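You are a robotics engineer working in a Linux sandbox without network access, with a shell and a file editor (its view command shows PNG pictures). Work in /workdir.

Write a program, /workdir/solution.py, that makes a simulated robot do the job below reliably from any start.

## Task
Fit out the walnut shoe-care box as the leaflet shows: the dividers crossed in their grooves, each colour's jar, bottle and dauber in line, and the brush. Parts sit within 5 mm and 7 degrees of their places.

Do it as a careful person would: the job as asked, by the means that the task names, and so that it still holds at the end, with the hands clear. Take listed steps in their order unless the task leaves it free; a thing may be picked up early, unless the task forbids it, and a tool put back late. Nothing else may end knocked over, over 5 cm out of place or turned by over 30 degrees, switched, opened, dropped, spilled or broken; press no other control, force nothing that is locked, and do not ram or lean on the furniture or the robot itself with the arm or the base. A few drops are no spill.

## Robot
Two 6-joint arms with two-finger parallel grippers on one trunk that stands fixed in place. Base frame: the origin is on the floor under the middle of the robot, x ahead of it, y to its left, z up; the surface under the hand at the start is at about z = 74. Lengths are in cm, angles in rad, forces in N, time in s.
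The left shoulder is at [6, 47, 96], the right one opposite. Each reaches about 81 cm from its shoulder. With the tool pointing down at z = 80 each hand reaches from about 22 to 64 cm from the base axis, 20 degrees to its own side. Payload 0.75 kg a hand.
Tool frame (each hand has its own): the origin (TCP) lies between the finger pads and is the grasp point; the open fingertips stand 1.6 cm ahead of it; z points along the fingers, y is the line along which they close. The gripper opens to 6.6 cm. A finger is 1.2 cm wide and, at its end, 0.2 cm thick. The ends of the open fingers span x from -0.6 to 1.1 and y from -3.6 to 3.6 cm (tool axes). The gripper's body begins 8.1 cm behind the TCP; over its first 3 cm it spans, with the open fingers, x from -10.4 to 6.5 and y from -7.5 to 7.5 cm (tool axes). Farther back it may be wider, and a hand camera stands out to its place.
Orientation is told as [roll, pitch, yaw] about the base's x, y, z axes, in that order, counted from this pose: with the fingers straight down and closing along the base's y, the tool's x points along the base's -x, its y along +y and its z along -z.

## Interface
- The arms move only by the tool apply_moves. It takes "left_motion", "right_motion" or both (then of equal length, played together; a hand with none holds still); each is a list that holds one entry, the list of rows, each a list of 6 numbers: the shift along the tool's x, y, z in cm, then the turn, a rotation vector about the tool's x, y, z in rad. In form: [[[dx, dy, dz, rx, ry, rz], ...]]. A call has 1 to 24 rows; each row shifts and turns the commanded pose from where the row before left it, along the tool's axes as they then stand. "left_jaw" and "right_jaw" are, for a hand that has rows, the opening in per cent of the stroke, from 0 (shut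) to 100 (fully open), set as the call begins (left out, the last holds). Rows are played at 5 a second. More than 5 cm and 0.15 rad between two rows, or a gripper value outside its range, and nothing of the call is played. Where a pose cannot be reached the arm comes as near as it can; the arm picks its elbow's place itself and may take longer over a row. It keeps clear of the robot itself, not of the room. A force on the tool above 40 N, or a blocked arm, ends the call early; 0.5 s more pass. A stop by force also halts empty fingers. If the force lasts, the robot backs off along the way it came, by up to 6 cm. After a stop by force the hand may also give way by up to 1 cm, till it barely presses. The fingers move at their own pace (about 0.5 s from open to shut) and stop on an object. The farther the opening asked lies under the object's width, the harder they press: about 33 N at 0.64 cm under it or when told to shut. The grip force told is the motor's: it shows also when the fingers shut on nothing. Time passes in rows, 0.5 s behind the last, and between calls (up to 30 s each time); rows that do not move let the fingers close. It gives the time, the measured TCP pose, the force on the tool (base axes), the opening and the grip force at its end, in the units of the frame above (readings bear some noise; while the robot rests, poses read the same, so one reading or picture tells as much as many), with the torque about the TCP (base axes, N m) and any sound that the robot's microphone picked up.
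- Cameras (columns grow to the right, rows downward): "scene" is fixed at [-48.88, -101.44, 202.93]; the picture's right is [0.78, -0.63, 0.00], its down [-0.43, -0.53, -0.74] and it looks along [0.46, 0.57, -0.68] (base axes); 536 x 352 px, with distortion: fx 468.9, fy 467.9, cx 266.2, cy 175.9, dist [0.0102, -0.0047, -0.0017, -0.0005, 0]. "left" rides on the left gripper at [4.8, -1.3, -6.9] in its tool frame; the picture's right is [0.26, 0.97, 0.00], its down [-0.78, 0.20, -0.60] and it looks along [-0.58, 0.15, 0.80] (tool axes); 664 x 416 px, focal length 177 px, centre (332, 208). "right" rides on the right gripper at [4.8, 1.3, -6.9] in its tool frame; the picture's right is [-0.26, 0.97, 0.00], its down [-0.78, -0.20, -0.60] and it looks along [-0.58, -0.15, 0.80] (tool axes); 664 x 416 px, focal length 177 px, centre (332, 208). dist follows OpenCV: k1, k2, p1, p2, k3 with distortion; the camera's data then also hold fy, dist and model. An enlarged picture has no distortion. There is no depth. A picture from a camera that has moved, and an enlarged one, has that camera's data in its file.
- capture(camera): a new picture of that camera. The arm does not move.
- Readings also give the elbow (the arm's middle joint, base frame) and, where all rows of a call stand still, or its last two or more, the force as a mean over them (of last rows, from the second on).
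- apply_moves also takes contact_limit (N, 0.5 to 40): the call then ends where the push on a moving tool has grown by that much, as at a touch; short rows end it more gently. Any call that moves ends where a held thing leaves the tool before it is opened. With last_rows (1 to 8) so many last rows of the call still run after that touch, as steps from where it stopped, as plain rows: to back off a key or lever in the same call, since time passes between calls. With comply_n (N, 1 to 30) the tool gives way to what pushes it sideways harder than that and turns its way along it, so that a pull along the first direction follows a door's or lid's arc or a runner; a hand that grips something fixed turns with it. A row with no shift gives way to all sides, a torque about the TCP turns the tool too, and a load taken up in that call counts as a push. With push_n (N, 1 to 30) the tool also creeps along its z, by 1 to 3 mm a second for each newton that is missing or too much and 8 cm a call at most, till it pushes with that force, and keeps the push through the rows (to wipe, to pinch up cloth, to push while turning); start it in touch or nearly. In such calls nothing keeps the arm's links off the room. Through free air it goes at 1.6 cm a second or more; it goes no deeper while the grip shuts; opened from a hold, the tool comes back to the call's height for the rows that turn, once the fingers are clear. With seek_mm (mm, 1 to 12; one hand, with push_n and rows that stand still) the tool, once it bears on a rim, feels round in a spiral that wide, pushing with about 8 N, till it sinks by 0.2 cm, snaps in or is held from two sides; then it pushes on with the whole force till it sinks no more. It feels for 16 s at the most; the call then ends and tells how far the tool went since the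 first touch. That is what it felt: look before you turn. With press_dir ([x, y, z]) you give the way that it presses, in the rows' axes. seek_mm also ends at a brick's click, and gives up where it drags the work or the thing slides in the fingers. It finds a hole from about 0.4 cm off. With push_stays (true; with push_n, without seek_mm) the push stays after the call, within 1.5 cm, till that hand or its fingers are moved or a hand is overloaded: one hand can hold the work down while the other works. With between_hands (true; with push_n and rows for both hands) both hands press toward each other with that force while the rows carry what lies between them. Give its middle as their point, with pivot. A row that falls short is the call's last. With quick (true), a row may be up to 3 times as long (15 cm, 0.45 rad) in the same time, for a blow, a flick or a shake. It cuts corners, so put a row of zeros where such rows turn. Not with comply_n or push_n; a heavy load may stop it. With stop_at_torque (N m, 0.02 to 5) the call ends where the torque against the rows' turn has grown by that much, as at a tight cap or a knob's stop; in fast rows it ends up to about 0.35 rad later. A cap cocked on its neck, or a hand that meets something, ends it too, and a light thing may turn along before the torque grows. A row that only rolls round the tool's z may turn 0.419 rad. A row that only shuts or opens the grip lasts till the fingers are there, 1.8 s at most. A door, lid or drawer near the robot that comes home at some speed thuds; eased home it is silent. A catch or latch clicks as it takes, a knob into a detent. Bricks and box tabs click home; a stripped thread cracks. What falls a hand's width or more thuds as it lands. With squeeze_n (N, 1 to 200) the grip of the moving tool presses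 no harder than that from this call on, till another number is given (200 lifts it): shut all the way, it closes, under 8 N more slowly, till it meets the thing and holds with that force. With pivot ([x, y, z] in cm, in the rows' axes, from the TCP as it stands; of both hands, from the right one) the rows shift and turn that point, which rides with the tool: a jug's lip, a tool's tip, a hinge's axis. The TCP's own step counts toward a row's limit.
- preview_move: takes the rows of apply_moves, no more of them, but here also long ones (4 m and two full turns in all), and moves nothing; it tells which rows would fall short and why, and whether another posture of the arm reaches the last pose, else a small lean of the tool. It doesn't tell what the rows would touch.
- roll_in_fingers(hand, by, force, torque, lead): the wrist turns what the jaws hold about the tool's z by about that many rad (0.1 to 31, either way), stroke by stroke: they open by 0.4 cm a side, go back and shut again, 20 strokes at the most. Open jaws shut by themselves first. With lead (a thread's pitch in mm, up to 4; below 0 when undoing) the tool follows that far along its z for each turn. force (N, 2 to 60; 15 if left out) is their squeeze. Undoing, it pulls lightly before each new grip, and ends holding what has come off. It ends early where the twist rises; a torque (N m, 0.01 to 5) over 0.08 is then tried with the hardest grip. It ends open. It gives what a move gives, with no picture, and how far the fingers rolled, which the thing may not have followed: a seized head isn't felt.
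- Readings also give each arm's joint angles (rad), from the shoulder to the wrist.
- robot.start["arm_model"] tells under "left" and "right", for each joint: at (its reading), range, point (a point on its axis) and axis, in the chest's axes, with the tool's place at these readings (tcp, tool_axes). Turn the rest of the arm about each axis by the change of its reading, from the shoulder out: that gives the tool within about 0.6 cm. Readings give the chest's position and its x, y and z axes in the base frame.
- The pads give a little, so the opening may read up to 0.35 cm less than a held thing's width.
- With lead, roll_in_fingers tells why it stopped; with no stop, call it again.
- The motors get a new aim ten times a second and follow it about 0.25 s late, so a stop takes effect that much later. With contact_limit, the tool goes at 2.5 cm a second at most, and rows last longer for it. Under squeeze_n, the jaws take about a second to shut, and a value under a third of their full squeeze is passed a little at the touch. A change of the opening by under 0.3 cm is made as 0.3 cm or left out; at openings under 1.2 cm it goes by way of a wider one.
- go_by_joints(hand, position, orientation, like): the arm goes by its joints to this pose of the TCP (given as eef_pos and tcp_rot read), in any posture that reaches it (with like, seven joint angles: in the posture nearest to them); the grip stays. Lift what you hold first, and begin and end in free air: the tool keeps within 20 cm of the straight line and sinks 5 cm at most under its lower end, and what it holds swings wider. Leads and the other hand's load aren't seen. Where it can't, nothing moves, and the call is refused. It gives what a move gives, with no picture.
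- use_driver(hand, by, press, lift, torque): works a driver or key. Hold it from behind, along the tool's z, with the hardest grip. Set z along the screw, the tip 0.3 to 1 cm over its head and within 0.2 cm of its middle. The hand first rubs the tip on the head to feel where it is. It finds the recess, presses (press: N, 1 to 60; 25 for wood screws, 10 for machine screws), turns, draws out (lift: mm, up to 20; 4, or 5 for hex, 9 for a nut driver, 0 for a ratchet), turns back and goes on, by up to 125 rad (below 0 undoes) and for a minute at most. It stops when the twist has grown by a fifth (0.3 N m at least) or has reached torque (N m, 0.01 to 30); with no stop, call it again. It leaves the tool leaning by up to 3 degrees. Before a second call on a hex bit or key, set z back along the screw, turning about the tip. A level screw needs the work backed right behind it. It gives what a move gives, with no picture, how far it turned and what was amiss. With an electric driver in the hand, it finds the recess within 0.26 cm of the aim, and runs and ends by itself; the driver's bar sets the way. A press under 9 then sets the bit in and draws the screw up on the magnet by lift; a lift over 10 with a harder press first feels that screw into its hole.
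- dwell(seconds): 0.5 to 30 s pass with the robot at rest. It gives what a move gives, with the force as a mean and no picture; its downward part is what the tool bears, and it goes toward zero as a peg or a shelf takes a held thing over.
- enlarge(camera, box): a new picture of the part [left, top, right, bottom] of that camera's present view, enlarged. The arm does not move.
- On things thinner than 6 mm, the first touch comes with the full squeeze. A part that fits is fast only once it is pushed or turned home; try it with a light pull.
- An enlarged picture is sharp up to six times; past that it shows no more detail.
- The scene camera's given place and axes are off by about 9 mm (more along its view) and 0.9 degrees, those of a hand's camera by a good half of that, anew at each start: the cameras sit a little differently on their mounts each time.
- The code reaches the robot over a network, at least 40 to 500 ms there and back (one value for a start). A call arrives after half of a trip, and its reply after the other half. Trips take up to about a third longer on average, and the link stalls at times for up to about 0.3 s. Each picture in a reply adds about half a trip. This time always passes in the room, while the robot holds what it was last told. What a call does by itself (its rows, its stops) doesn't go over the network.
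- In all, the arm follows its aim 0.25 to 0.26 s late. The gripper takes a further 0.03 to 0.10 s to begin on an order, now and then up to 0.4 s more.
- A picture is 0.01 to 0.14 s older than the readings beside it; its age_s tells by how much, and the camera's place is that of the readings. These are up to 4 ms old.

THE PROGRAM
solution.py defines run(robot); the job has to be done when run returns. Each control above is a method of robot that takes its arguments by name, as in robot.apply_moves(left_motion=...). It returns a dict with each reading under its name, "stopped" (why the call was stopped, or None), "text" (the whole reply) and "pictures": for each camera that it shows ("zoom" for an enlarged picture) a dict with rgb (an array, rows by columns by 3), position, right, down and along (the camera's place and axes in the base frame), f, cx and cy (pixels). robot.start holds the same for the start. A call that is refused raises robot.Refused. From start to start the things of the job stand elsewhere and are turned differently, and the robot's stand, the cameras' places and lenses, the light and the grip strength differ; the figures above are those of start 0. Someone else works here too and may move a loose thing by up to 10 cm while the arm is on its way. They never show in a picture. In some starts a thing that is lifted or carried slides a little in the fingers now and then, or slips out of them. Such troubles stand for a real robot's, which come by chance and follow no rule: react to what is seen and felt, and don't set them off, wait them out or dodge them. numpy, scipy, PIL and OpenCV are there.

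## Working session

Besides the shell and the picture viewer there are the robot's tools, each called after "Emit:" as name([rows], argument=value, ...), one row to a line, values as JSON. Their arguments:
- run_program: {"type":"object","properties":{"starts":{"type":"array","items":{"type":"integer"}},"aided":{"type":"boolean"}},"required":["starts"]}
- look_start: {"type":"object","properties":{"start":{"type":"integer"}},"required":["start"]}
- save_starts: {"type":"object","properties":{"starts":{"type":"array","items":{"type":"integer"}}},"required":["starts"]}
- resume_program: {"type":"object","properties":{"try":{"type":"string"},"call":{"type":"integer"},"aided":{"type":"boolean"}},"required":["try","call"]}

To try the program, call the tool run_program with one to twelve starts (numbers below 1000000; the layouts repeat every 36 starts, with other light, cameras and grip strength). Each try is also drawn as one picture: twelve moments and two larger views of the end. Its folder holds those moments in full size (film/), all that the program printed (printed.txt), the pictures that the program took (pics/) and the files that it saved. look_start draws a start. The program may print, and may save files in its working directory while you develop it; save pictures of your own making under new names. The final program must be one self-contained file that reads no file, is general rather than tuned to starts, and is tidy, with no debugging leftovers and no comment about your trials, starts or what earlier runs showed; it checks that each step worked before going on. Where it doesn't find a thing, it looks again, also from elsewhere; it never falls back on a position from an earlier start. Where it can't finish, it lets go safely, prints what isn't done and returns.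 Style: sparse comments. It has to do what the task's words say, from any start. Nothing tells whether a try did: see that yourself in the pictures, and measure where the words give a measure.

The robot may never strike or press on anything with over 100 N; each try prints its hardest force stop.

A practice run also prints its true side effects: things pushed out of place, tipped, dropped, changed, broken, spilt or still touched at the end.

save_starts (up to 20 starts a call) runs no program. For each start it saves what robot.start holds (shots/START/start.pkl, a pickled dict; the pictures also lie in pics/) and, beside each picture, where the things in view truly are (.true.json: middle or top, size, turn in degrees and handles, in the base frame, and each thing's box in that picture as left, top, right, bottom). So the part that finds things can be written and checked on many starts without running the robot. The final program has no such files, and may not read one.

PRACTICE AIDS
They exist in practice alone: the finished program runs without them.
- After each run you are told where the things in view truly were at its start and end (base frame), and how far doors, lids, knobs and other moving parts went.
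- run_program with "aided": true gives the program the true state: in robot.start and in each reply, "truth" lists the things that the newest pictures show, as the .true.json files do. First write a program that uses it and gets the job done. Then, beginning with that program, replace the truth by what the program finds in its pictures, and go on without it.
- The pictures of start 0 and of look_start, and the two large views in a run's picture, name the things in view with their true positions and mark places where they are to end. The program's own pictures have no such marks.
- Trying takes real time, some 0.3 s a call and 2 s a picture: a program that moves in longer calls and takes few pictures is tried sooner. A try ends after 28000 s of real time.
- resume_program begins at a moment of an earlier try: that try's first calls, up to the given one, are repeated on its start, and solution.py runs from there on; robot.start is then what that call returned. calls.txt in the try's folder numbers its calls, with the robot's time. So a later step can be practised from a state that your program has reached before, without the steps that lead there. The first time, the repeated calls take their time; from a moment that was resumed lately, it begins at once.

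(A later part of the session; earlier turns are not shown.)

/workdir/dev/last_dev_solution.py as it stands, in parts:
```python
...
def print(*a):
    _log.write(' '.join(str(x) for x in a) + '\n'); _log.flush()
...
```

View /workdir/view/a1.png

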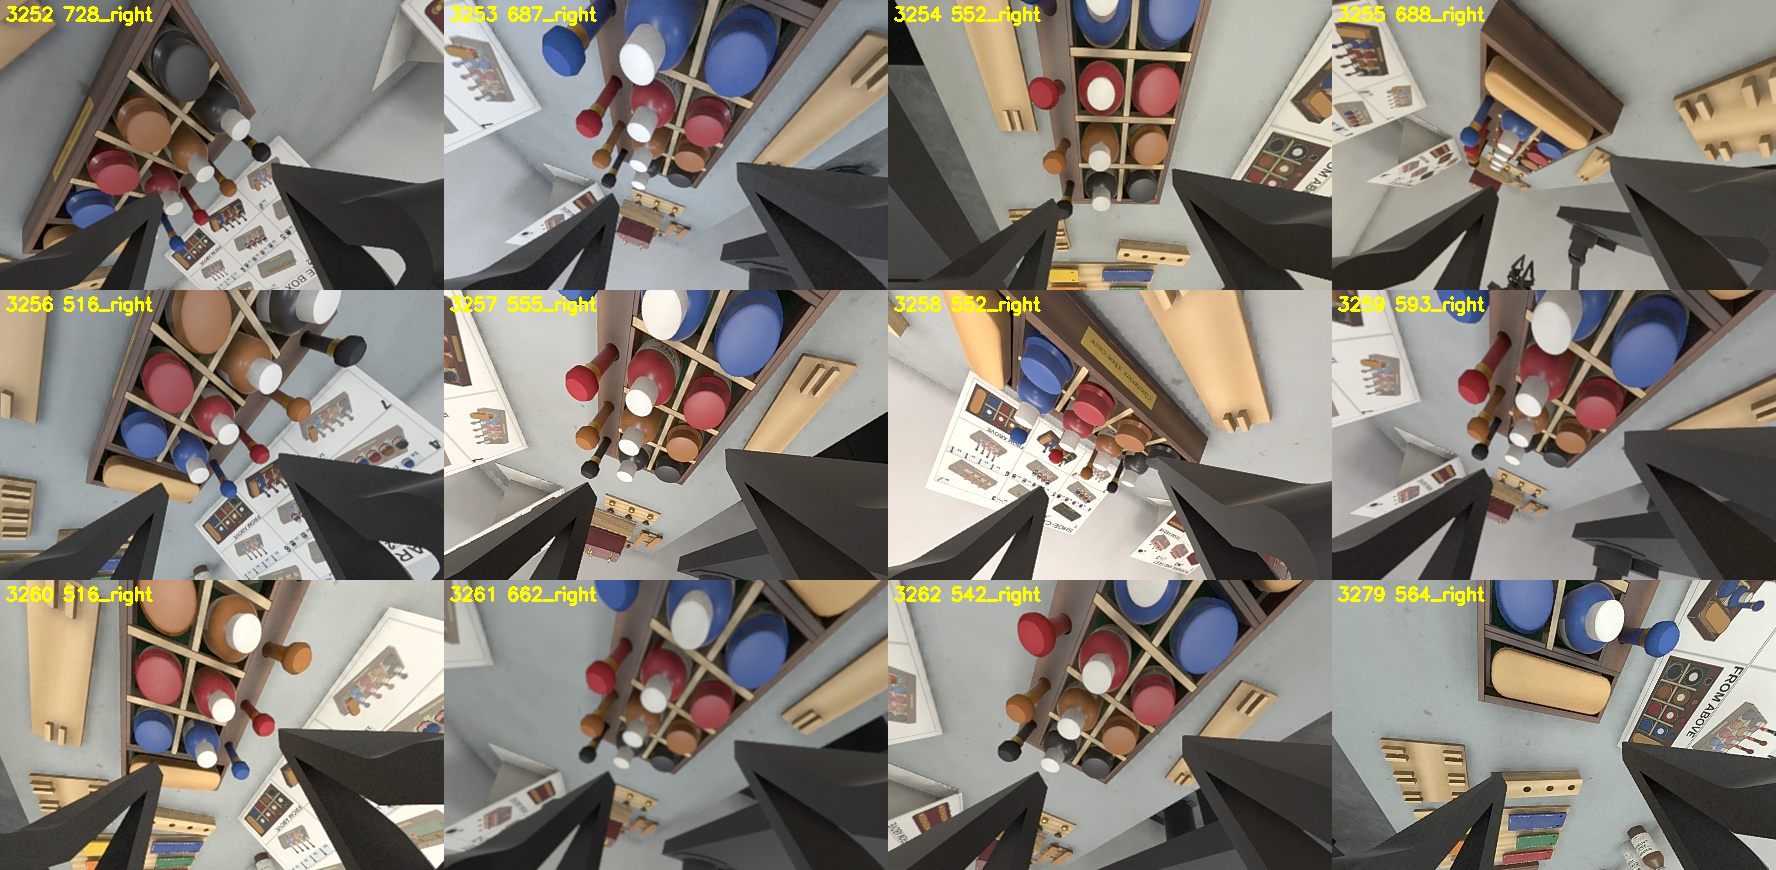

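View /workdir/view/a2.png

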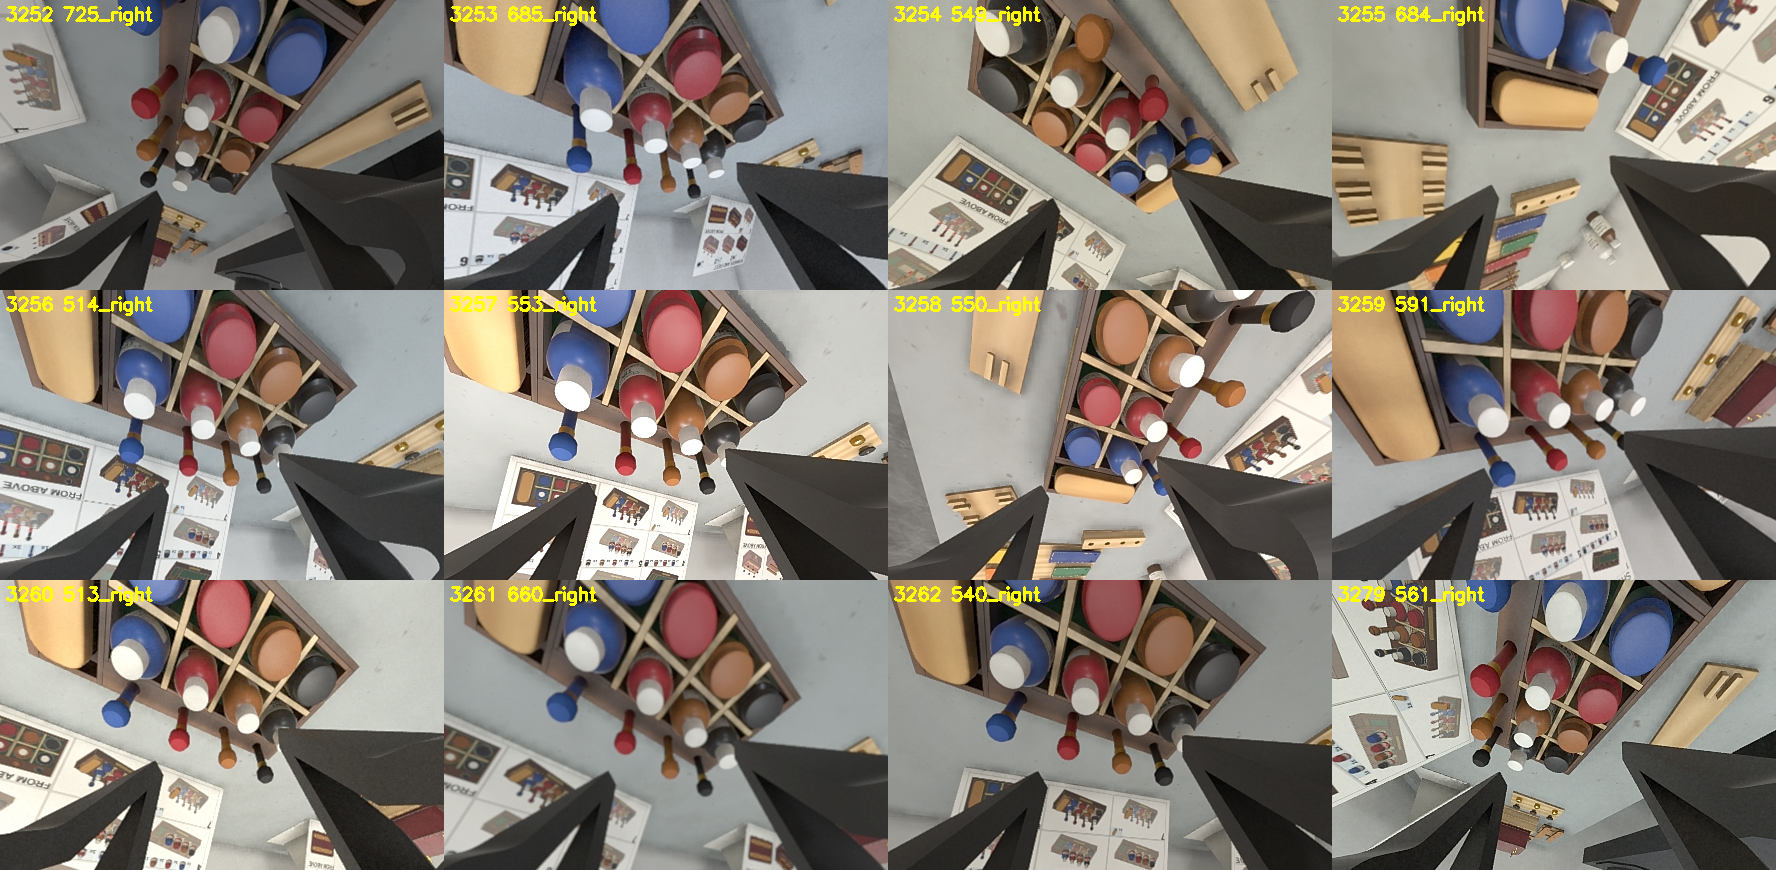

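```bash
cd /workdir && cat runs/078_start3252/printed.txt; grep -n -i "stop\|force" runs/078_start3252/calls.txt | head; sed -n 1,5p runs/078_start3252/calls.txt; ls runs/078_start3252 | head; cat dev/t116.py
```

```text
Recovering: stopped in row 1 (left hand): the force on the tool passed its limit at 40 N (the readings are from after the stop).
Recovering: the black dauber doesn't go down.
Recovering: the black dauber doesn't go down.
Recovering: the black dauber doesn't go down.
The box is fitted out.
1 2.9 s apply_moves
2 5.0 s apply_moves
3 5.4 s capture
4 8.5 s apply_moves
5 8.9 s capture
calls.txt
film
film.png
pics
printed.txt
solution.py
import sys,cv2,glob,numpy as np
ims=[]
for k in sys.argv[2:]:
    f=glob.glob(f'/workdir/runs/{sys.argv[1]}/pics/{int(k):03d}_*.png')[0]
    im=np.clip(255*(cv2.imread(f)[:330,60:604]/255.)**.75,0,255).astype(np.uint8); cv2.putText(im,f.split('/')[-1][:-4],(5,20),0,.7,(0,255,255),2); ims.append(im)
ims+=[ims[0]*0]*(-len(ims)%3)
cv2.imwrite('/workdir/view/a.png',np.vstack([np.hstack(ims[i:i+3]) for i in range(0,len(ims),3)]))
```

```bash
cd /workdir && cat src/h_job.py
```

```text
# ---------------------------------------------------------------- the job

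def skew(grasp):
    """How far the fingers are canted against the faces of a brush or a divider."""
    return abs(grasp[1, 1] * grasp[2, 1])


class Job:
    def __init__(self, robot):
        self.bench = Bench(robot)
        self.planner = Planner(self.bench)
        self.checked, self.detours = [], 0

    def close_on(self, arm, leg, goal):
        arm.grip(0)
        print("   opening", arm.opening, gap(arm.tool, goal).round(3))  # dbg
        if not -0.45 < arm.opening - leg.grips.width < 0.25 + (1 if leg.part.kind.flat else 2) * skew(leg.grasp):
            self.planner.failures.append((arm.hand, goal))
            raise Mishap("the fingers missed the %s" % leg.part.kind.name)

    def confirm(self, arm, part, turned):
        """Looks at a part from close by before it is touched, and gives its pose."""
        bench, kind = self.bench, part.kind
        shot = bench.shoot(arm)
        bench.check_box(shot)
        T = bench.where(part) @ turned
        score, seen = bench.measure_either(part, T, [shot], 0.3, 0.0 if T[2, 2] > 0.999 else 0.03)
        print("  confirm", kind.name, arm.hand, "score", round(score, 2), "off", gap(T, seen).round(2))  # dbg
        if score < (0.21 if kind.flat else 0.27) - 0.02 * (SEARCHES - part.searches):
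            part.T = None
            raise Mishap("the %s isn't where it was" % kind.name)
        bench.put(part, seen)
        if not bench.roll_call(shot, part) or seen[:3, 2] @ T[:3, 2] < 0.9:
            raise Mishap("something has moved")
        return seen

    def pick(self, leg):
        bench, arm, part, kind = self.bench, leg.arm, leg.part, leg.part.kind
        bench.call(arm)
        arm.jaw, self.detours = OPEN, 0
        T = bench.where(part) @ leg.turns[0]
        tip = carry(T @ leg.grasp, (PAD, 0, TIP))[2]
        above = max(1.0, (carry(T, kind.balls[:, :3])[:, 2] + kind.balls[:, 3]).max() - tip) + 0.6
        bench.travel(arm, arm.angles(shifted(T @ leg.grasp, (above + 2.5) * UP))[0])
        print("  pick", kind.name, arm.hand, "lean", round(math.degrees(math.asin(leg.grasp[0, 2]))), "cost", round(leg.cost, 1), "relay" * leg.relay, "spare" * (leg.seat is None))  # dbg
        seen = self.confirm(arm, part, leg.turns[0])
        goal = seen @ leg.grasp
        arm.jaw = min(OPEN, leg.grips.gape + (0.0 if kind.flat else 2.5) * skew(leg.grasp))
        goal = shifted(goal, max(0, TABLE + 0.05 - carry(goal, arm.balls[:, :3])[:, 2].min()) * UP)
        arm.glide(shifted(goal, above * UP))
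        arm.settle(goal, CONTACT, 0.15)
        arm.descend(goal, CONTACT)
        grasp = inv(seen) @ arm.tool
        print("   down", gap(arm.tool, goal).round(3))  # dbg
        self.close_on(arm, leg, goal)
        grasp = grasp @ pose((0, carry(inv(grasp), carry(leg.grasp, CONTACT))[1], 0))
        arm.held, arm.grips = (part, grasp), leg.grips
        part.T, part.searches, part.vain = None, SEARCHES, []
        arm.glide(shifted(arm.tool, LIFT * UP), 1.2, False)
        self.see_held(arm, bench.shoot(arm), trim=False)

    def drag(self, leg):
        """Presses two fingertips on a lying divider, draws it along and looks where it has got to."""
        bench, arm, part, planned = self.bench, leg.arm, leg.part, leg.part.last
        bench.call(arm)
        arm.jaw = SPREAD
        bench.travel(arm, arm.angles(shifted(leg.route[0], 5 * UP))[0])
        self.confirm(arm, part, np.eye(4))
        route, rack = shifted(leg.route, part.last - planned), bench.rack_under(part)
        shift = gap(route[0], route[-1])[:3]
        print("  drag", part.kind.name, arm.hand, "cost", round(leg.cost, 1), part.last.round(1), shift.round(1), len(route), rack is not None)  # dbg
        arm.glide(shifted(route[0], 0.8 * UP), 1.5)
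        arm.settle(route[0], CONTACT, 0.15)
        part.T, part.vain = None, []
        part.searches, part.drags = SEARCHES, part.drags - 1
        for depth in (0.0, 0.4, 0.8):
            arm.glide(shifted(route[0], -depth * UP), 0.8, False)
            print("   pressed", depth, gap(arm.tool, route[0]).round(2), arm.reply[arm.hand + "_ft_force"])  # dbg
            if arm.reply[arm.hand + "_ft_force"][2] > 13:
                break
        arm.follow(arm.angles(shifted(route, -depth * UP))[0], 0.8, False)
        print("   dragged", gap(arm.tool, route[-1]).round(2), arm.reply[arm.hand + "_ft_force"])  # dbg
        expected = part.last = part.last + shift
        bench.tow(rack, shift)
        arm.glide(shifted(arm.tool, 5 * UP), 1.0, False)
        if bench.locate(part):
            bench.tow(rack, part.last - expected)

    def hand_over(self, giver, leg):
        bench, taker, part = self.bench, leg.arm, leg.part
        bench.call(giver)
        bench.travel(giver, giver.angles(leg.seat.T @ giver.held[1])[0])
        self.see_held(giver, bench.shoot(giver))
        T = giver.load @ leg.turns[0]
        taker.jaw, bench.busy = OPEN, taker
        bench.travel(taker, taker.angles(backed(T @ leg.grasp, STAGE))[0])
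        try:
            taker.jaw = leg.grips.gape
            for distance in (4.5, 2.0):
                taker.glide(backed(T @ leg.grasp, distance), 1.5)
                score, seen = bench.measure_either(part, T, [bench.shoot(taker)], 0.35, 0.03)
                print("  take", part.kind.name, taker.hand, "score", round(score, 2), "off", gap(T, seen).round(2), "cost", round(leg.cost, 1))  # dbg
                if score < 0.25 or seen[:3, 2] @ T[:3, 2] < 0.9:
                    giver.held = part, giver.held[1] if score < 0.25 else inv(seen) @ giver.tool
                    raise Mishap("the %s isn't held as it seemed" % part.kind.name)
                T = seen
            taker.glide(T @ leg.grasp, 1.0)
            taker.settle(T @ leg.grasp, CONTACT)
            self.close_on(taker, leg, T @ leg.grasp)
        except Mishap:
            taker.grip(leg.grips.gape)
            taker.glide(backed(taker.tool, STAGE), 1.5, False)
            raise
        taker.held, taker.grips, giver.held = (part, leg.grasp), leg.grips, None
        giver.grip(min(OPEN, giver.opening + 1.2))
        giver.glide(backed(giver.tool, 6), 1.5, False)
        bench.call(taker)
        self.see_held(taker, bench.shoot(taker))

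    def see_held(self, arm, shot, trim=True):
        """Measures how the part sits in the fingers, by a picture of either hand. Without trim, only a real slide counts."""
        (part, grasp), tool, T, own = arm.held, arm.tool, arm.load, shot.arm is arm
        cant = 0.15 * skew(grasp) * (not part.kind.round)
        blockers, fits = self.bench.things() + [(GRIPPER, tool)] * (not own), []
        for scale in (1, 4):
            shifts, turns = (0.2 * scale, 0.05, 0.2 * scale), (0.015 + cant * scale, 0.04 * scale, 0.012)
            if not own:
                shifts, turns = (0.12, 0, 0.12), (0, 0.04 * scale, 0)
            freedom = loose(carry(tool, CONTACT), shifts, turns, tool[:3, :3])
            fits.append(fit([(shot, part.kind.shape, T)], freedom, blockers))
        slid = fits[1].score > fits[0].score + 0.05
        found = fits[int(slid)]
        print("   lifted" if not trim else "   held" if own else "   watched", [round(float(f.score), 2) for f in fits], found.count, gap(inv(tool) @ T, inv(tool) @ found.motion @ T).round(3))  # dbg
        if found.score > 0.2 and (trim or slid):
            arm.held = part, inv(found.motion @ T) @ tool

    def aim(self, leg, depth, watched):
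        """Looks at the seat and at the part in the fingers, and hovers just over the seat. Gives the tool's pose that seats the part."""
        bench, arm = self.bench, leg.arm
        for _ in range(4):
            if watched:
                side = bench.watch(arm, arm.load[:3, 3] + UP)
                box_there = bench.check_box(side)
            shot = bench.shoot(arm)
            self.see_held(arm, shot)
            box = bench.check_box(shot)
            if watched:
                side.camera = box @ inv(box_there) @ side.camera
                self.see_held(arm, side)
            if not bench.roll_call(shot) and not leg.seat.boxed:
                raise Mishap("something has moved")
            goal = (box @ leg.seat.T if leg.seat.boxed else leg.seat.T) @ leg.turns[1] @ arm.held[1]
            if np.linalg.norm(gap(arm.tool, goal)[3:]) < 0.1:
                arm.glide(shifted(goal, (depth + 0.5) * UP), 1.0)
                return goal
            self.approach(leg, depth)
        raise Mishap("the %s doesn't stay put in the fingers" % leg.part.kind.name)

    def approach(self, leg, depth):
        arm = leg.arm
        other = self.planner.onward(arm, leg.seat)
        if not np.isfinite(other.cost):
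            raise Mishap("the %s can't be put down as it is held" % leg.part.kind.name)
        leg.turns = other.turns
        goal = self.bench.where(leg.seat) @ leg.turns[1] @ arm.held[1]
        self.bench.call(arm)
        self.bench.travel(arm, arm.angles(shifted(goal, (depth + 1.8) * UP))[0])

    def work_in(self, arm, goal, start, end, rows, sway):
        """Lowers the part from one height over its seat to another, swaying it lightly so that it finds its way."""
        part, grasp = arm.held
        foot = inv(grasp)[:3, 3]
        axes = (goal @ inv(grasp))[:2, :2]
        light = arm.nimble(arm.angles(goal)[0], foot)
        sway = sway * np.array([1, 1, 0.0 if part.kind.round else 0.08])
        path = [arm.now]
        for k in range(1, rows + 1):
            wave = sway * np.sin(2 * np.pi * k / np.array([17, 7.3, 11.5])) * min(1, (rows - k) / 2)
            c = arm.angles(shifted(goal, (start + (end - start) * k / rows) * UP))[0]
            path.append(c + light @ np.r_[axes @ wave[:2], wave[2]])
        arm.track(np.array(path))
        print("   work", round(start, 1), round(end, 1), "left", round(arm.height(goal, CONTACT), 2), gap(arm.tool, goal).round(3))  # dbg
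        return arm.height(goal, CONTACT)

    def insert(self, arm, goal, depth, attempt):
        """Works a divider or a dauber into its narrow seat, and tells whether it went home."""
        sway = (0.12, 0.18, 0.25)[attempt % 3]
        arm.settle(goal, inv(arm.held[1])[:3, 3], 0.06)
        print("   hover", gap(arm.tool, shifted(goal, (depth + 0.5) * UP)).round(3))  # dbg
        if (self.work_in(arm, goal, depth + 0.3, depth - 0.6, 20, sway) > depth - 0.2
                or self.work_in(arm, goal, depth - 0.6, depth - 1.1, 14, sway) > depth - 0.6):
            return False
        left = self.work_in(arm, goal, depth - 1.1, -0.3, 18, 0.08)
        return left < 0.2 or left < 1.3 and self.work_in(arm, goal, -0.3, -0.7, 18, 0.15) < 0.2

    def lower(self, arm, goal, sway):
        arm.settle(goal, inv(arm.held[1])[:3, 3], 0.1)
        arm.glide(shifted(goal, -0.2 * UP), 0.8, False)
        print("   down", gap(arm.tool, goal).round(3))  # dbg
        return arm.height(goal, CONTACT) < 0.1 or self.work_in(arm, goal, -0.2, -0.6, 8, sway) < 1.0

    def place(self, leg):
        bench, arm, part, kind = self.bench, leg.arm, leg.part, leg.part.kind
        depth = RIM - FLOOR if leg.seat.boxed else 0.0
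        self.approach(leg, depth)
        narrow = leg.seat.boxed and kind.size[1] < 3
        hidden = kind in DAUBERS and not -0.2 < -arm.held[1][2, 0] < 0.6
        for attempt in range(4):
            goal = self.aim(leg, depth, narrow and (hidden or attempt > 0))
            if self.insert(arm, goal, depth, attempt) if narrow else self.lower(arm, goal, 0.1 * leg.seat.boxed):
                break
            arm.glide(shifted(goal, (depth + 1.8) * UP), 1.0, False)
            bench.calibration.unsettle(0.1, 0.005)
        else:
            self.planner.failures.append((arm.hand, goal))
            self.planner.misses[arm, leg.seat] += 1
            raise Mishap("the %s doesn't go down" % kind.name)
        bench.calibration.unsettle(0.05, 0.002)
        bench.put(part, bench.where(leg.seat) @ leg.turns[1])
        part.seat = None if leg.relay else leg.seat
        self.release(arm)
        shot, bench.just_found = bench.anchor(bench.shoot(arm)), False
        print("  placed", kind.name, gap(bench.where(part), bench.measure(part, bench.where(part), [shot], 0.25, 0.03)[1]).round(2))  # dbg
        if bench.measure(part, bench.where(part), [shot], 0.25, 0.03)[0] < 0.25:
            part.T = part.seat = None
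        elif not leg.seat.boxed:
            bench.put(part, bench.measure(part, bench.where(part), [shot])[1])

    def release(self, arm):
        width, arm.held = arm.opening, None
        arm.grip(min(OPEN, width + 1.0))
        steps = np.array([shifted(arm.tool, rise * UP) for rise in np.arange(2.8, 7)])
        arm.glide(steps[np.minimum(self.bench.room(steps, gripper_balls(arm.side, OPEN))[0], 0.2).argmax()], 1.0, False)
        arm.jaw = OPEN
        arm.glide(shifted(arm.tool, 2.4 * UP), 2.0)

    def inspect(self, parts):
        """Checks seated parts from several sides; one that is out of place is taken as loose again."""
        bench, shots = self.bench, []
        for _ in range(4):
            target = np.mean([bench.where(part)[:3, 3] for part in parts], 0)
            shots.append(bench.anchor(bench.view(target + 3 * UP, 16, shots)))
            if len(shots) > 1:
                found = [(part, *bench.measure(part, bench.where(part), shots, 0.2, 0.03)) for part in parts]
                for part, score, seen in found: print("  inspect", part.kind.name, round(score, 2), np.round(part.seat.offset(inv(bench.box) @ seen), 3))  # dbg
                found = [(part, score, seen) for part, score, seen in found if score < 0.3 or not part.seat.holds(inv(bench.box) @ seen)]
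                parts = [part for part, _, _ in found]
                if not parts:
                    return True
        for part, score, seen in found:
            print("UNSEATED", part.kind.name)  # dbg
            bench.put(part, seen)
            part.seat, part.T = None, part.T if score >= 0.3 else None
        return False

    def abandon(self, arm):
        """Lays the held part down on a free spot, whichever way up."""
        bench, part, balls = self.bench, arm.held[0], arm.balls
        height = TABLE + (balls[:, 2] + balls[:, 3]).max() + 0.1
        spots = grid(np.arange(bench.ground.front, 60, 3.0), np.arange(-36, 37, 3.0), np.arange(8) * np.pi / 4)
        tools = np.array([tool_pose((x, y, height), azimuth) for x, y, azimuth in spots])
        free, depth = bench.room(shifted(tools, 2 * UP), balls)
        goal = tools[(arm.strain(tools) + depth - 4 * free + 5 * ~bench.ground.bears(tools, balls[-len(part.kind.balls):])).argmin()]
        bench.call(arm)
        bench.travel(arm, arm.angles(shifted(goal, 2 * UP))[0])
        arm.glide(goal, 1.0, False)
        part.last = carry(arm.load, part.kind.middle)
        self.release(arm)

    def open_seats(self, step):
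        return [seat for seat in step if not any(part.seat is seat for part in self.bench.parts)]

    def pass_on(self, arm, step):
        """Deals with a part that is in the hand with no leg under way."""
        part = arm.held[0]
        goals = [seat for seats in STEPS for seat in self.open_seats(seats) if seat.kind is part.kind]
        self.detours += 1
        leg = self.planner.go_on(arm, goals, goals[0] in step) if self.detours < 7 else Leg()
        if not np.isfinite(leg.cost):
            print("ABANDON", part.kind.name)  # dbg
            self.abandon(arm)
        elif leg.arm is arm:
            self.place(leg)
        else:
            self.hand_over(arm, leg)

    def advance(self):
        """Takes the next step, and tells whether there was one left."""
        bench, planner = self.bench, self.planner
        step = next((step for step in STEPS if self.open_seats(step) or step not in self.checked), [])
        seats = self.open_seats(step)
        for arm in bench.arms:
            if arm.held:
                self.pass_on(arm, step)
                return True
        for part in bench.parts:
            if part.T is None and part.searches:
                bench.locate(part)
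        if not step:
            return False
        if not seats:
            if self.inspect([part for part in bench.parts if part.seat in step or part.seat and part.kind.round and step is STEPS[-1]]):
                self.checked.append(step)
            return True
        leg = planner.next_leg(seats)
        if leg is None:
            doubtful = [part for part in bench.parts if part.searches and not part.seat and any(part.kind is seat.kind for seat in seats)]
            for part in doubtful:
                part.T = None
            return bool(doubtful)
        try:
            (self.pick if leg.route is None else self.drag)(leg)
        except Mishap:
            leg.part.vain += [] if leg.arm.held else [leg.part.last]
            leg.part.T = leg.part.T if len(leg.part.vain) % 2 else None
            raise
        if leg.seat:
            self.place(leg)
        return True

    def recover(self, trouble):
        """Gets the busy arm clear and finds out what the hands still hold. Tells whether the work can go on."""
        bench, busy = self.bench, self.bench.busy
        if isinstance(trouble, Stopped):
            self.planner.failures.append((busy.hand, busy.tool))
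        for arm in bench.arms:
            if arm.held:
                held, part = arm.held, arm.held[0]
                part.last, arm.held = carry(arm.load, part.kind.middle), None
                arm.grip(0)
                arm.held = held if arm.opening > arm.grips.width - 0.45 else None
        if busy.held:
            busy.glide(shifted(busy.tool, max(1.0, TABLE + RIM + 2 - busy.load[2, 3]) * UP), 1.0, False)
        elif busy.jaw < OPEN:
            self.release(busy)
        elif isinstance(trouble, Stopped):
            busy.glide(shifted(busy.tool, 3 * UP), 1.0, False)
        return not isinstance(trouble, BoxMoved) or bench.relocate_box() or bench.relocate_box()

    def finish(self):
        """Empties the hands and takes them clear."""
        for arm in self.bench.arms:
            if arm.held:
                self.abandon(arm)
        for arm in self.bench.arms:
            self.bench.busy = arm
            self.bench.park(arm)
        return False

    def persist(self, step, turns):
        """Repeats a step, through mishaps, for as long as it has something to do."""
        trouble = None
        for _ in range(turns):
            try:
                if trouble and not self.recover(trouble):
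                    return
                trouble = None
                if not step():
                    return
            except (Mishap, np.linalg.LinAlgError) as mishap:
                trouble = mishap
                print("Recovering: %s." % str(mishap).split(";")[0])
                print("MISHAP", trouble, "opening", self.bench.busy.opening, self.bench.busy.tool[:3, 3].round(1))  # dbg

    def run(self):
        self.persist(lambda: not self.bench.survey(), 3)
        if self.bench.ground:
            self.persist(self.advance, 120)
        else:
            print("The box wasn't found.")
        self.persist(self.finish, 4)
        missing = [seat.kind.name for step in STEPS for seat in self.open_seats(step)]
        if missing:
            print("Not in place:", ", ".join(missing))
        else:
            print("The box is fitted out." if STEPS[-1] in self.checked else "The last check of the box is missing.")
```

```bash
cd /workdir && python3 - <<'EOF'
L=[l.split() for l in open('runs/078_start3252/calls.txt')]
print(len(L))
import glob
P=sorted(glob.glob('runs/078_start3252/pics/*.png'))
print(len(P)); print([p.split('/')[-1][:-4] for p in P])
EOF
cat runs/078_start3252/calls.txt | awk '{printf "%s:%s:%s ", $1,$2,substr($4,1,1)}' | cut -c1-9000; ls runs/078_start3252/film
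```

```text
670
147
['000_left', '000_right', '000_scene', '004_left', '006_left', '009_left', '011_left', '014_left', '016_left', '020_right', '023_right', '025_right', '028_right', '030_right', '033_right', '036_right', '039_right', '043_right', '047_right', '051_left', '054_left', '058_left', '062_left', '067_right', '070_right', '074_right', '078_left', '089_left', '094_left', '106_left', '108_left', '111_left', '114_right', '121_right', '126_right', '133_left', '134_right', '145_right', '148_right', '155_right', '159_right', '172_right', '174_right', '181_right', '185_right', '198_right', '200_right', '202_right', '207_left', '219_left', '228_left', '233_left', '241_left', '243_left', '250_left', '254_left', '261_left', '264_left', '275_left', '279_left', '289_left', '291_left', '298_left', '303_left', '309_left', '311_left', '313_left', '315_left', '324_left', '328_left', '335_left', '337_left', '344_left', '348_left', '355_left', '357_left', '363_left', '367_left', '377_left', '379_left', '386_left', '390_left', '397_left', '399_left', '401_left', '405_left', '411_left', '416_left', '424_left', '427_right', '436_right', '442_left', '443_right', '451_left', '452_right', '460_left', '461_right', '470_left', '471_right', '484_left', '485_right', '493_left', '494_right', '499_left', '500_right', '509_left', '510_right', '523_left', '524_right', '529_left', '530_right', '539_left', '540_right', '548_left', '549_right', '567_left', '568_right', '576_left', '577_right', '585_left', '586_right', '598_right', '601_left', '609_left', '614_left', '623_left', '626_right', '633_right', '638_right', '647_right', '649_right', '657_right', '661_right', '673_right', '675_right', '682_right', '686_right', '697_right', '699_right', '701_right', '703_right', '710_right', '714_right',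 '721_right', '723_right', '725_right', '728_right']
1:2.9:a 2:5.0:a 3:5.4:c 4:8.5:a 5:8.9:c 6:12.2:a 7:12.5:c 8:15.7:a 9:16.0:c 10:20.2:a 11:20.5:c 12:23.2:a 13:23.6:c 14:27.6:a 15:31.5:a 16:32.0:c 17:35.0:a 18:35.4:c 19:38.7:a 20:39.1:c 21:42.2:a 22:42.6:c 23:46.7:a 24:47.1:c 25:49.8:a 26:50.2:c 27:56.7:a 28:57.2:c 29:62.2:a 30:62.6:c 31:68.6:a 32:70.3:a 33:70.8:c 34:77.0:a 35:78.5:a 36:78.8:c 37:83.7:a 38:87.8:a 39:88.1:c 40:92.6:a 41:93.0:c 42:99.0:a 43:100.8:a 44:101.2:c 45:107.5:a 46:111.2:a 47:111.6:c 48:128.8:a 49:130.1:a 50:133.0:a 51:133.4:c 52:138.3:a 53:138.7:c 54:144.9:a 55:148.3:a 56:148.7:c 57:153.6:a 58:158.1:a 59:158.5:c 60:160.8:a 61:162.2:a 62:164.2:a 63:165.9:a 64:167.2:a 65:168.5:a 66:169.9:a 67:171.4:a 68:173.8:a 69:174.2:c 70:176.3:a 71:178.8:a 72:180.5:a 73:180.9:c 74:183.2:a 75:184.5:a 76:185.8:a 77:190.8:a 78:194.8:a 79:199.5:a 80:201.0:a 81:203.3:a 82:205.2:a 83:205.7:c 84:209.3:a 85:209.7:c 86:214.4:a 87:214.8:c 88:221.1:a 89:225.2:a 90:225.5:c 91:227.9:a 92:229.9:a 93:231.4:a 94:232.9:a 95:235.4:a 96:235.8:c 97:238.0:a 98:241.3:a 99:242.8:a 100:243.2:c 101:245.8:a 102:247.1:a 103:252.2:a 104:254.3:a 105:259.2:a 106:259.6:c 107:260.3:c 108:262.9:a 109:264.2:a 110:269.3:a 111:273.2:a 112:277.9:a 113:280.3:a 114:282.6:a 115:284.5:a 116:284.8:c 117:290.1:a 118:293.9:a 119:294.2:c 120:296.8:a 121:298.9:a 122:300.7:a 123:302.2:a 124:304.9:a 125:305.2:c 126:307.4:a 127:311.3:a 128:312.8:a 129:313.2:c 130:316.3:a 131:317.6:a 132:318.9:a 133:320.2:a 134:325.4:a 135:329.3:a 136:334.0:a 137:336.8:a 138:339.1:a 139:341.1:a 140:341.5:c 141:346.4:a 142:346.7:c 143:349.4:a 144:352.0:a 145:353.6:a 146:355.1:a 147:358.4:a 148:358.8:c 149:361.3:a 150:365.8:a 151:367.3:a 152:367.6:c 153:370.5:a 154:371.8:a 155:373.2:a 156:374.4:a 157:379.5:a 158:383.4:a 159:388.1:a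 160:390.5:a 161:392.8:a 162:394.7:a 163:395.1:c 164:399.5:a 165:399.9:c 166:404.4:a 167:404.8:c 168:410.5:a 169:416.2:a 170:417.9:a 171:418.3:c 172:420.7:a 173:422.0:a 174:423.9:a 175:425.4:a 176:426.6:a 177:427.9:a 178:430.2:a 179:432.1:a 180:438.3:a 181:442.2:a 182:442.6:c 183:444.9:a 184:446.2:a 185:447.5:a 186:449.6:a 187:451.1:a 188:452.4:a 189:453.9:a 190:456.4:a 191:456.8:c 192:459.0:a 193:464.3:a 194:465.7:a 195:466.1:c 196:468.6:a 197:469.9:a 198:471.3:a 199:474.0:a 200:475.5:a 201:477.8:a 202:479.6:a 203:480.0:c 204:483.7:a 205:484.2:c 206:486.4:a 207:488.4:a 208:490.0:a 209:492.0:a 210:494.5:a 211:494.9:c 212:497.1:a 213:500.0:a 214:501.7:a 215:502.1:c 216:504.5:a 217:505.8:a 218:508.5:a 219:510.0:a 220:512.2:a 221:514.1:a 222:514.5:c 223:518.6:a 224:519.0:c 225:521.3:a 226:522.6:a 227:523.9:a 228:526.1:a 229:527.6:a 230:528.9:a 231:530.2:a 232:531.4:a 233:533.0:a 234:535.5:a 235:535.8:c 236:538.3:a 237:542.0:a 238:543.6:a 239:544.1:c 240:546.1:a 241:547.5:a 242:548.8:a 243:550.1:a 244:552.8:a 245:554.3:a 246:556.5:a 247:558.5:a 248:558.8:c 249:562.2:a 250:562.6:c 251:564.9:a 252:566.2:a 253:568.1:a 254:569.6:a 255:571.6:a 256:574.0:a 257:574.4:c 258:576.6:a 259:579.2:a 260:580.9:a 261:581.3:c 262:583.6:a 263:586.6:a 264:588.2:a 265:590.5:a 266:592.4:a 267:592.8:c 268:596.4:a 269:596.9:c 270:601.8:a 271:602.2:c 272:606.8:a 273:607.2:c 274:609.5:a 275:611.4:a 276:612.9:a 277:614.2:a 278:615.5:a 279:617.0:a 280:619.5:a 281:619.8:c 282:621.9:a 283:627.0:a 284:628.5:a 285:629.0:c 286:631.4:a 287:634.1:a 288:635.6:a 289:637.9:a 290:639.9:a 291:640.2:c 292:646.4:a 293:646.8:c 294:649.3:a 295:650.5:a 296:652.6:a 297:654.3:a 298:655.9:a 299:658.6:a 300:659.0:c 301:661.6:a 302:667.4:a 303:669.4:a 304:669.7:c 305:672.5:a 306:675.1:a 307:676.7:a 308:679.0:a 309:681.0:a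 310:681.4:c 311:685.6:a 312:686.0:c 313:688.3:a 314:690.4:a 315:691.7:a 316:693.2:a 317:695.7:a 318:696.2:c 319:698.4:a 320:701.7:a 321:703.4:a 322:703.7:c 323:706.0:a 324:707.3:a 325:708.6:a 326:709.9:a 327:712.8:a 328:714.3:a 329:716.5:a 330:718.5:a 331:718.9:c 332:723.4:a 333:723.8:c 334:726.1:a 335:728.2:a 336:729.7:a 337:730.9:a 338:732.4:a 339:735.1:a 340:735.5:c 341:738.0:a 342:741.9:a 343:743.5:a 344:744.0:c 345:746.8:a 346:749.7:a 347:751.2:a 348:753.6:a 349:755.5:a 350:755.9:c 351:759.3:a 352:759.8:c 353:764.5:a 354:764.8:c 355:772.2:a 356:774.1:a 357:776.0:a 358:776.4:c 359:778.7:a 360:780.5:a 361:782.0:a 362:784.0:a 363:786.5:a 364:786.9:c 365:789.6:a 366:792.7:a 367:795.1:a 368:795.6:c 369:798.6:a 370:799.9:a 371:801.2:a 372:803.3:a 373:804.8:a 374:807.3:a 375:809.1:a 376:809.7:c 377:815.3:a 378:820.0:a 379:820.4:c 380:822.8:a 381:824.0:a 382:825.4:a 383:827.2:a 384:828.7:a 385:830.0:a 386:831.5:a 387:834.0:a 388:834.4:c 389:836.4:a 390:840.7:a 391:842.5:a 392:846.9:a 393:847.3:c 394:848.0:c 395:850.5:a 396:851.7:a 397:853.1:a 398:854.4:a 399:859.5:a 400:861.8:a 401:863.1:a 402:863.5:c 403:864.3:c 404:867.2:a 405:868.5:a 406:869.8:a 407:871.1:a 408:876.2:a 409:878.7:a 410:880.0:a 411:880.4:c 412:881.2:c 413:884.2:a 414:885.5:a 415:886.8:a 416:888.1:a 417:893.2:a 418:895.5:a 419:896.9:a 420:897.3:c 421:898.0:c 422:900.7:a 423:905.8:a 424:908.1:a 425:909.4:a 426:911.1:a 427:915.5:a 428:921.2:a 429:926.9:a 430:932.7:a 431:933.8:a 432:938.2:a 433:938.6:c 434:939.3:c 435:942.5:a 436:943.8:a 437:945.1:a 438:946.4:a 439:951.5:a 440:954.0:a 441:955.3:a 442:955.7:c 443:956.4:c 444:959.3:a 445:964.4:a 446:966.9:a 447:968.3:a 448:968.7:c 449:969.4:c 450:972.3:a 451:973.6:a 452:974.9:a 453:976.2:a 454:981.3:a 455:984.1:a 456:985.4:a 457:985.8:c 458:986.5:c 459:990.0:a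 460:991.3:a 461:992.6:a 462:993.9:a 463:999.0:a 464:1001.7:a 465:1003.0:a 466:1005.0:a 467:1009.5:a 468:1012.2:a 469:1018.0:a 470:1019.3:a 471:1019.7:c 472:1020.4:c 473:1023.0:a 474:1028.1:a 475:1030.3:a 476:1031.7:a 477:1032.1:c 478:1032.8:c 479:1035.5:a 480:1036.8:a 481:1038.1:a 482:1039.4:a 483:1044.6:a 484:1046.7:a 485:1048.1:a 486:1048.5:c 487:1049.2:c 488:1051.8:a 489:1057.0:a 490:1060.9:a 491:1065.6:a 492:1070.3:a 493:1073.0:a 494:1074.4:a 495:1074.8:c 496:1075.5:c 497:1078.1:a 498:1079.4:a 499:1080.7:a 500:1082.0:a 501:1087.2:a 502:1089.3:a 503:1090.6:a 504:1092.4:a 505:1098.2:a 506:1099.6:a 507:1101.1:a 508:1106.9:a 509:1112.7:a 510:1115.1:a 511:1116.8:a 512:1121.8:a 513:1122.1:c 514:1122.8:c 515:1125.5:a 516:1126.9:a 517:1128.2:a 518:1129.5:a 519:1134.6:a 520:1136.7:a 521:1138.0:a 522:1138.5:c 523:1139.2:c 524:1142.1:a 525:1143.4:a 526:1144.7:a 527:1149.8:a 528:1151.9:a 529:1153.2:a 530:1153.7:c 531:1154.4:c 532:1157.1:a 533:1158.5:a 534:1159.8:a 535:1161.1:a 536:1166.2:a 537:1170.1:a 538:1174.7:a 539:1179.4:a 540:1181.7:a 541:1184.0:a 542:1186.0:a 543:1186.4:c 544:1192.2:a 545:1196.2:a 546:1196.5:c 547:1198.7:a 548:1200.0:a 549:1202.4:a 550:1204.0:a 551:1205.3:a 552:1206.8:a 553:1209.3:a 554:1209.7:c 555:1212.2:a 556:1215.2:a 557:1217.3:a 558:1217.7:c 559:1220.4:a 560:1221.7:a 561:1226.7:a 562:1230.6:a 563:1235.3:a 564:1236.6:a 565:1238.9:a 566:1240.8:a 567:1241.2:c 568:1246.0:a 569:1251.1:a 570:1251.5:c 571:1253.7:a 572:1255.0:a 573:1257.1:a 574:1259.0:a 575:1261.0:a 576:1263.5:a 577:1264.0:c 578:1266.6:a 579:1272.3:a 580:1274.4:a 581:1276.5:a 582:1276.9:c 583:1279.3:a 584:1284.4:a 585:1288.3:a 586:1293.0:a 587:1295.4:a 588:1297.6:a 589:1299.5:a 590:1300.0:c 591:1304.8:a 592:1305.2:c 593:1307.3:a 594:1309.4:a 595:1311.0:a 596:1312.3:a 597:1313.5:a 598:1315.0:a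 599:1317.7:a 600:1318.0:c 601:1320.5:a 602:1324.5:a 603:1326.5:a 604:1326.9:c 605:1329.1:a 606:1330.4:a 607:1331.7:a 608:1333.0:a 609:1338.1:a 610:1342.1:a 611:1346.8:a 612:1349.2:a 613:1351.5:a 614:1353.3:a 615:1353.7:c 616:1357.4:a 617:1357.7:c 618:1359.9:a 619:1361.2:a 620:1363.3:a 621:1364.8:a 622:1366.2:a 623:1368.8:a 624:1369.2:c 625:1371.2:a 626:1374.1:a 627:1375.5:a 628:1376.0:c 629:1378.3:a 630:1379.6:a 631:1380.9:a 632:1382.2:a 633:1387.4:a 634:1391.3:a 635:1395.9:a 636:1398.3:a 637:1400.5:a 638:1402.5:a 639:1402.8:c 640:1405.3:a 641:1405.7:c 642:1410.3:a 643:1410.6:c 644:1416.6:a 645:1417.1:c 646:1419.3:a 647:1421.4:a 648:1422.9:a 649:1424.7:a 650:1427.1:a 651:1427.6:c 652:1430.2:a 653:1435.3:a 654:1437.5:a 655:1437.9:c 656:1440.3:a 657:1441.6:a 658:1444.3:a 659:1446.4:a 660:1448.7:a 661:1450.6:a 662:1451.0:c 663:1454.8:a 664:1455.2:c 665:1459.9:a 666:1460.3:c 667:1467.5:a 668:1470.0:a 669:1470.4:c 670:1476.4:a 
00_0s.png
01_42s.png
02_99s.png
03_167s.png
04_241s.png
05_337s.png
06_519s.png
07_713s.png
08_881s.png
09_1037s.png
10_1279s.png
11_1477s.png
```

View /workdir/runs/078_start3252/film.png

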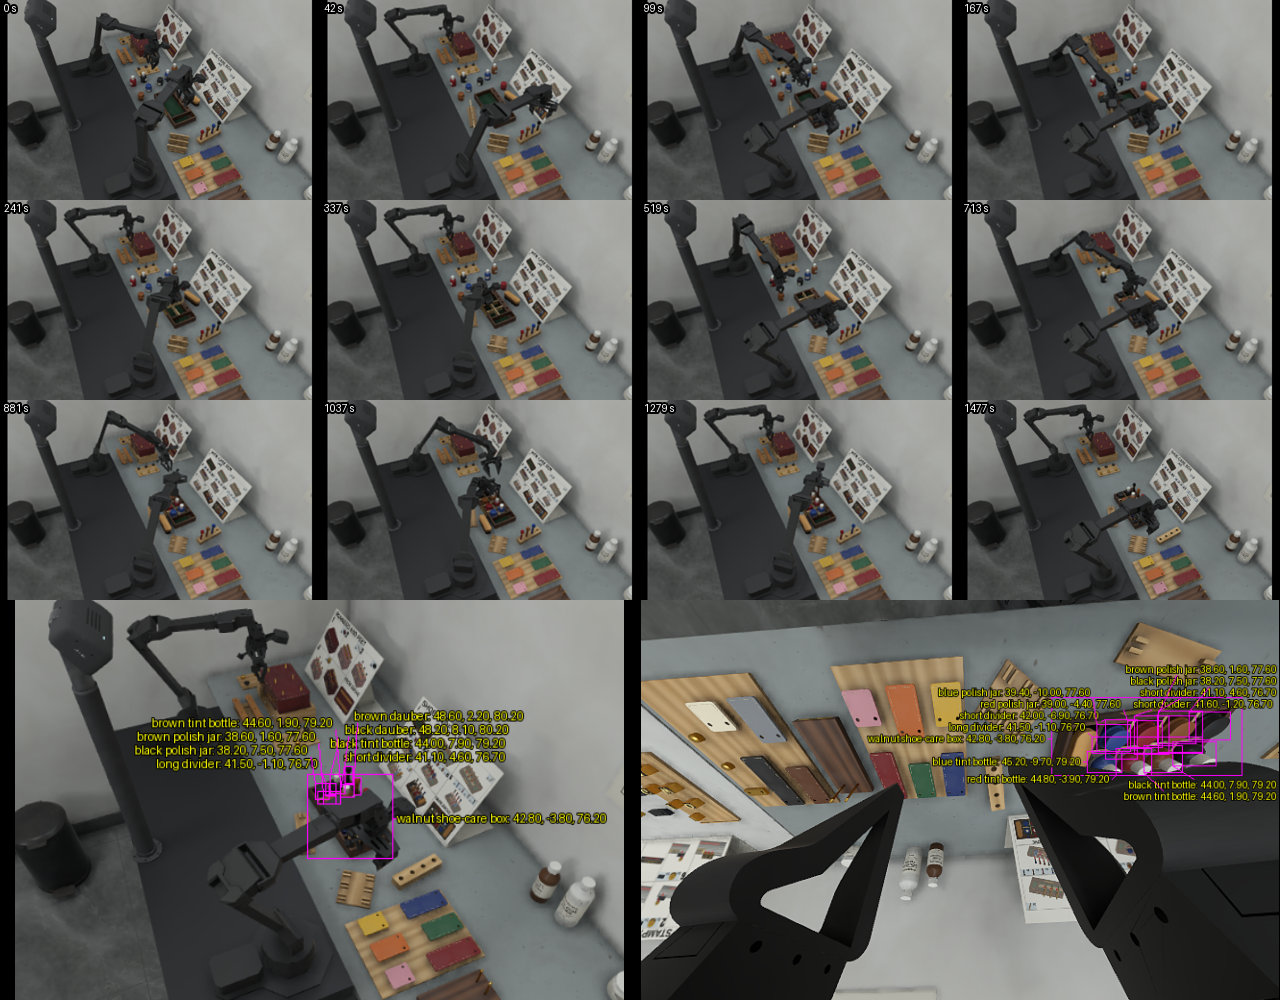

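```bash
cd /workdir && python3 dev/t116.py 078_start3252 442 443 460 461 523 524 576 577 585 586 598 609
```

```text
(no output)
```

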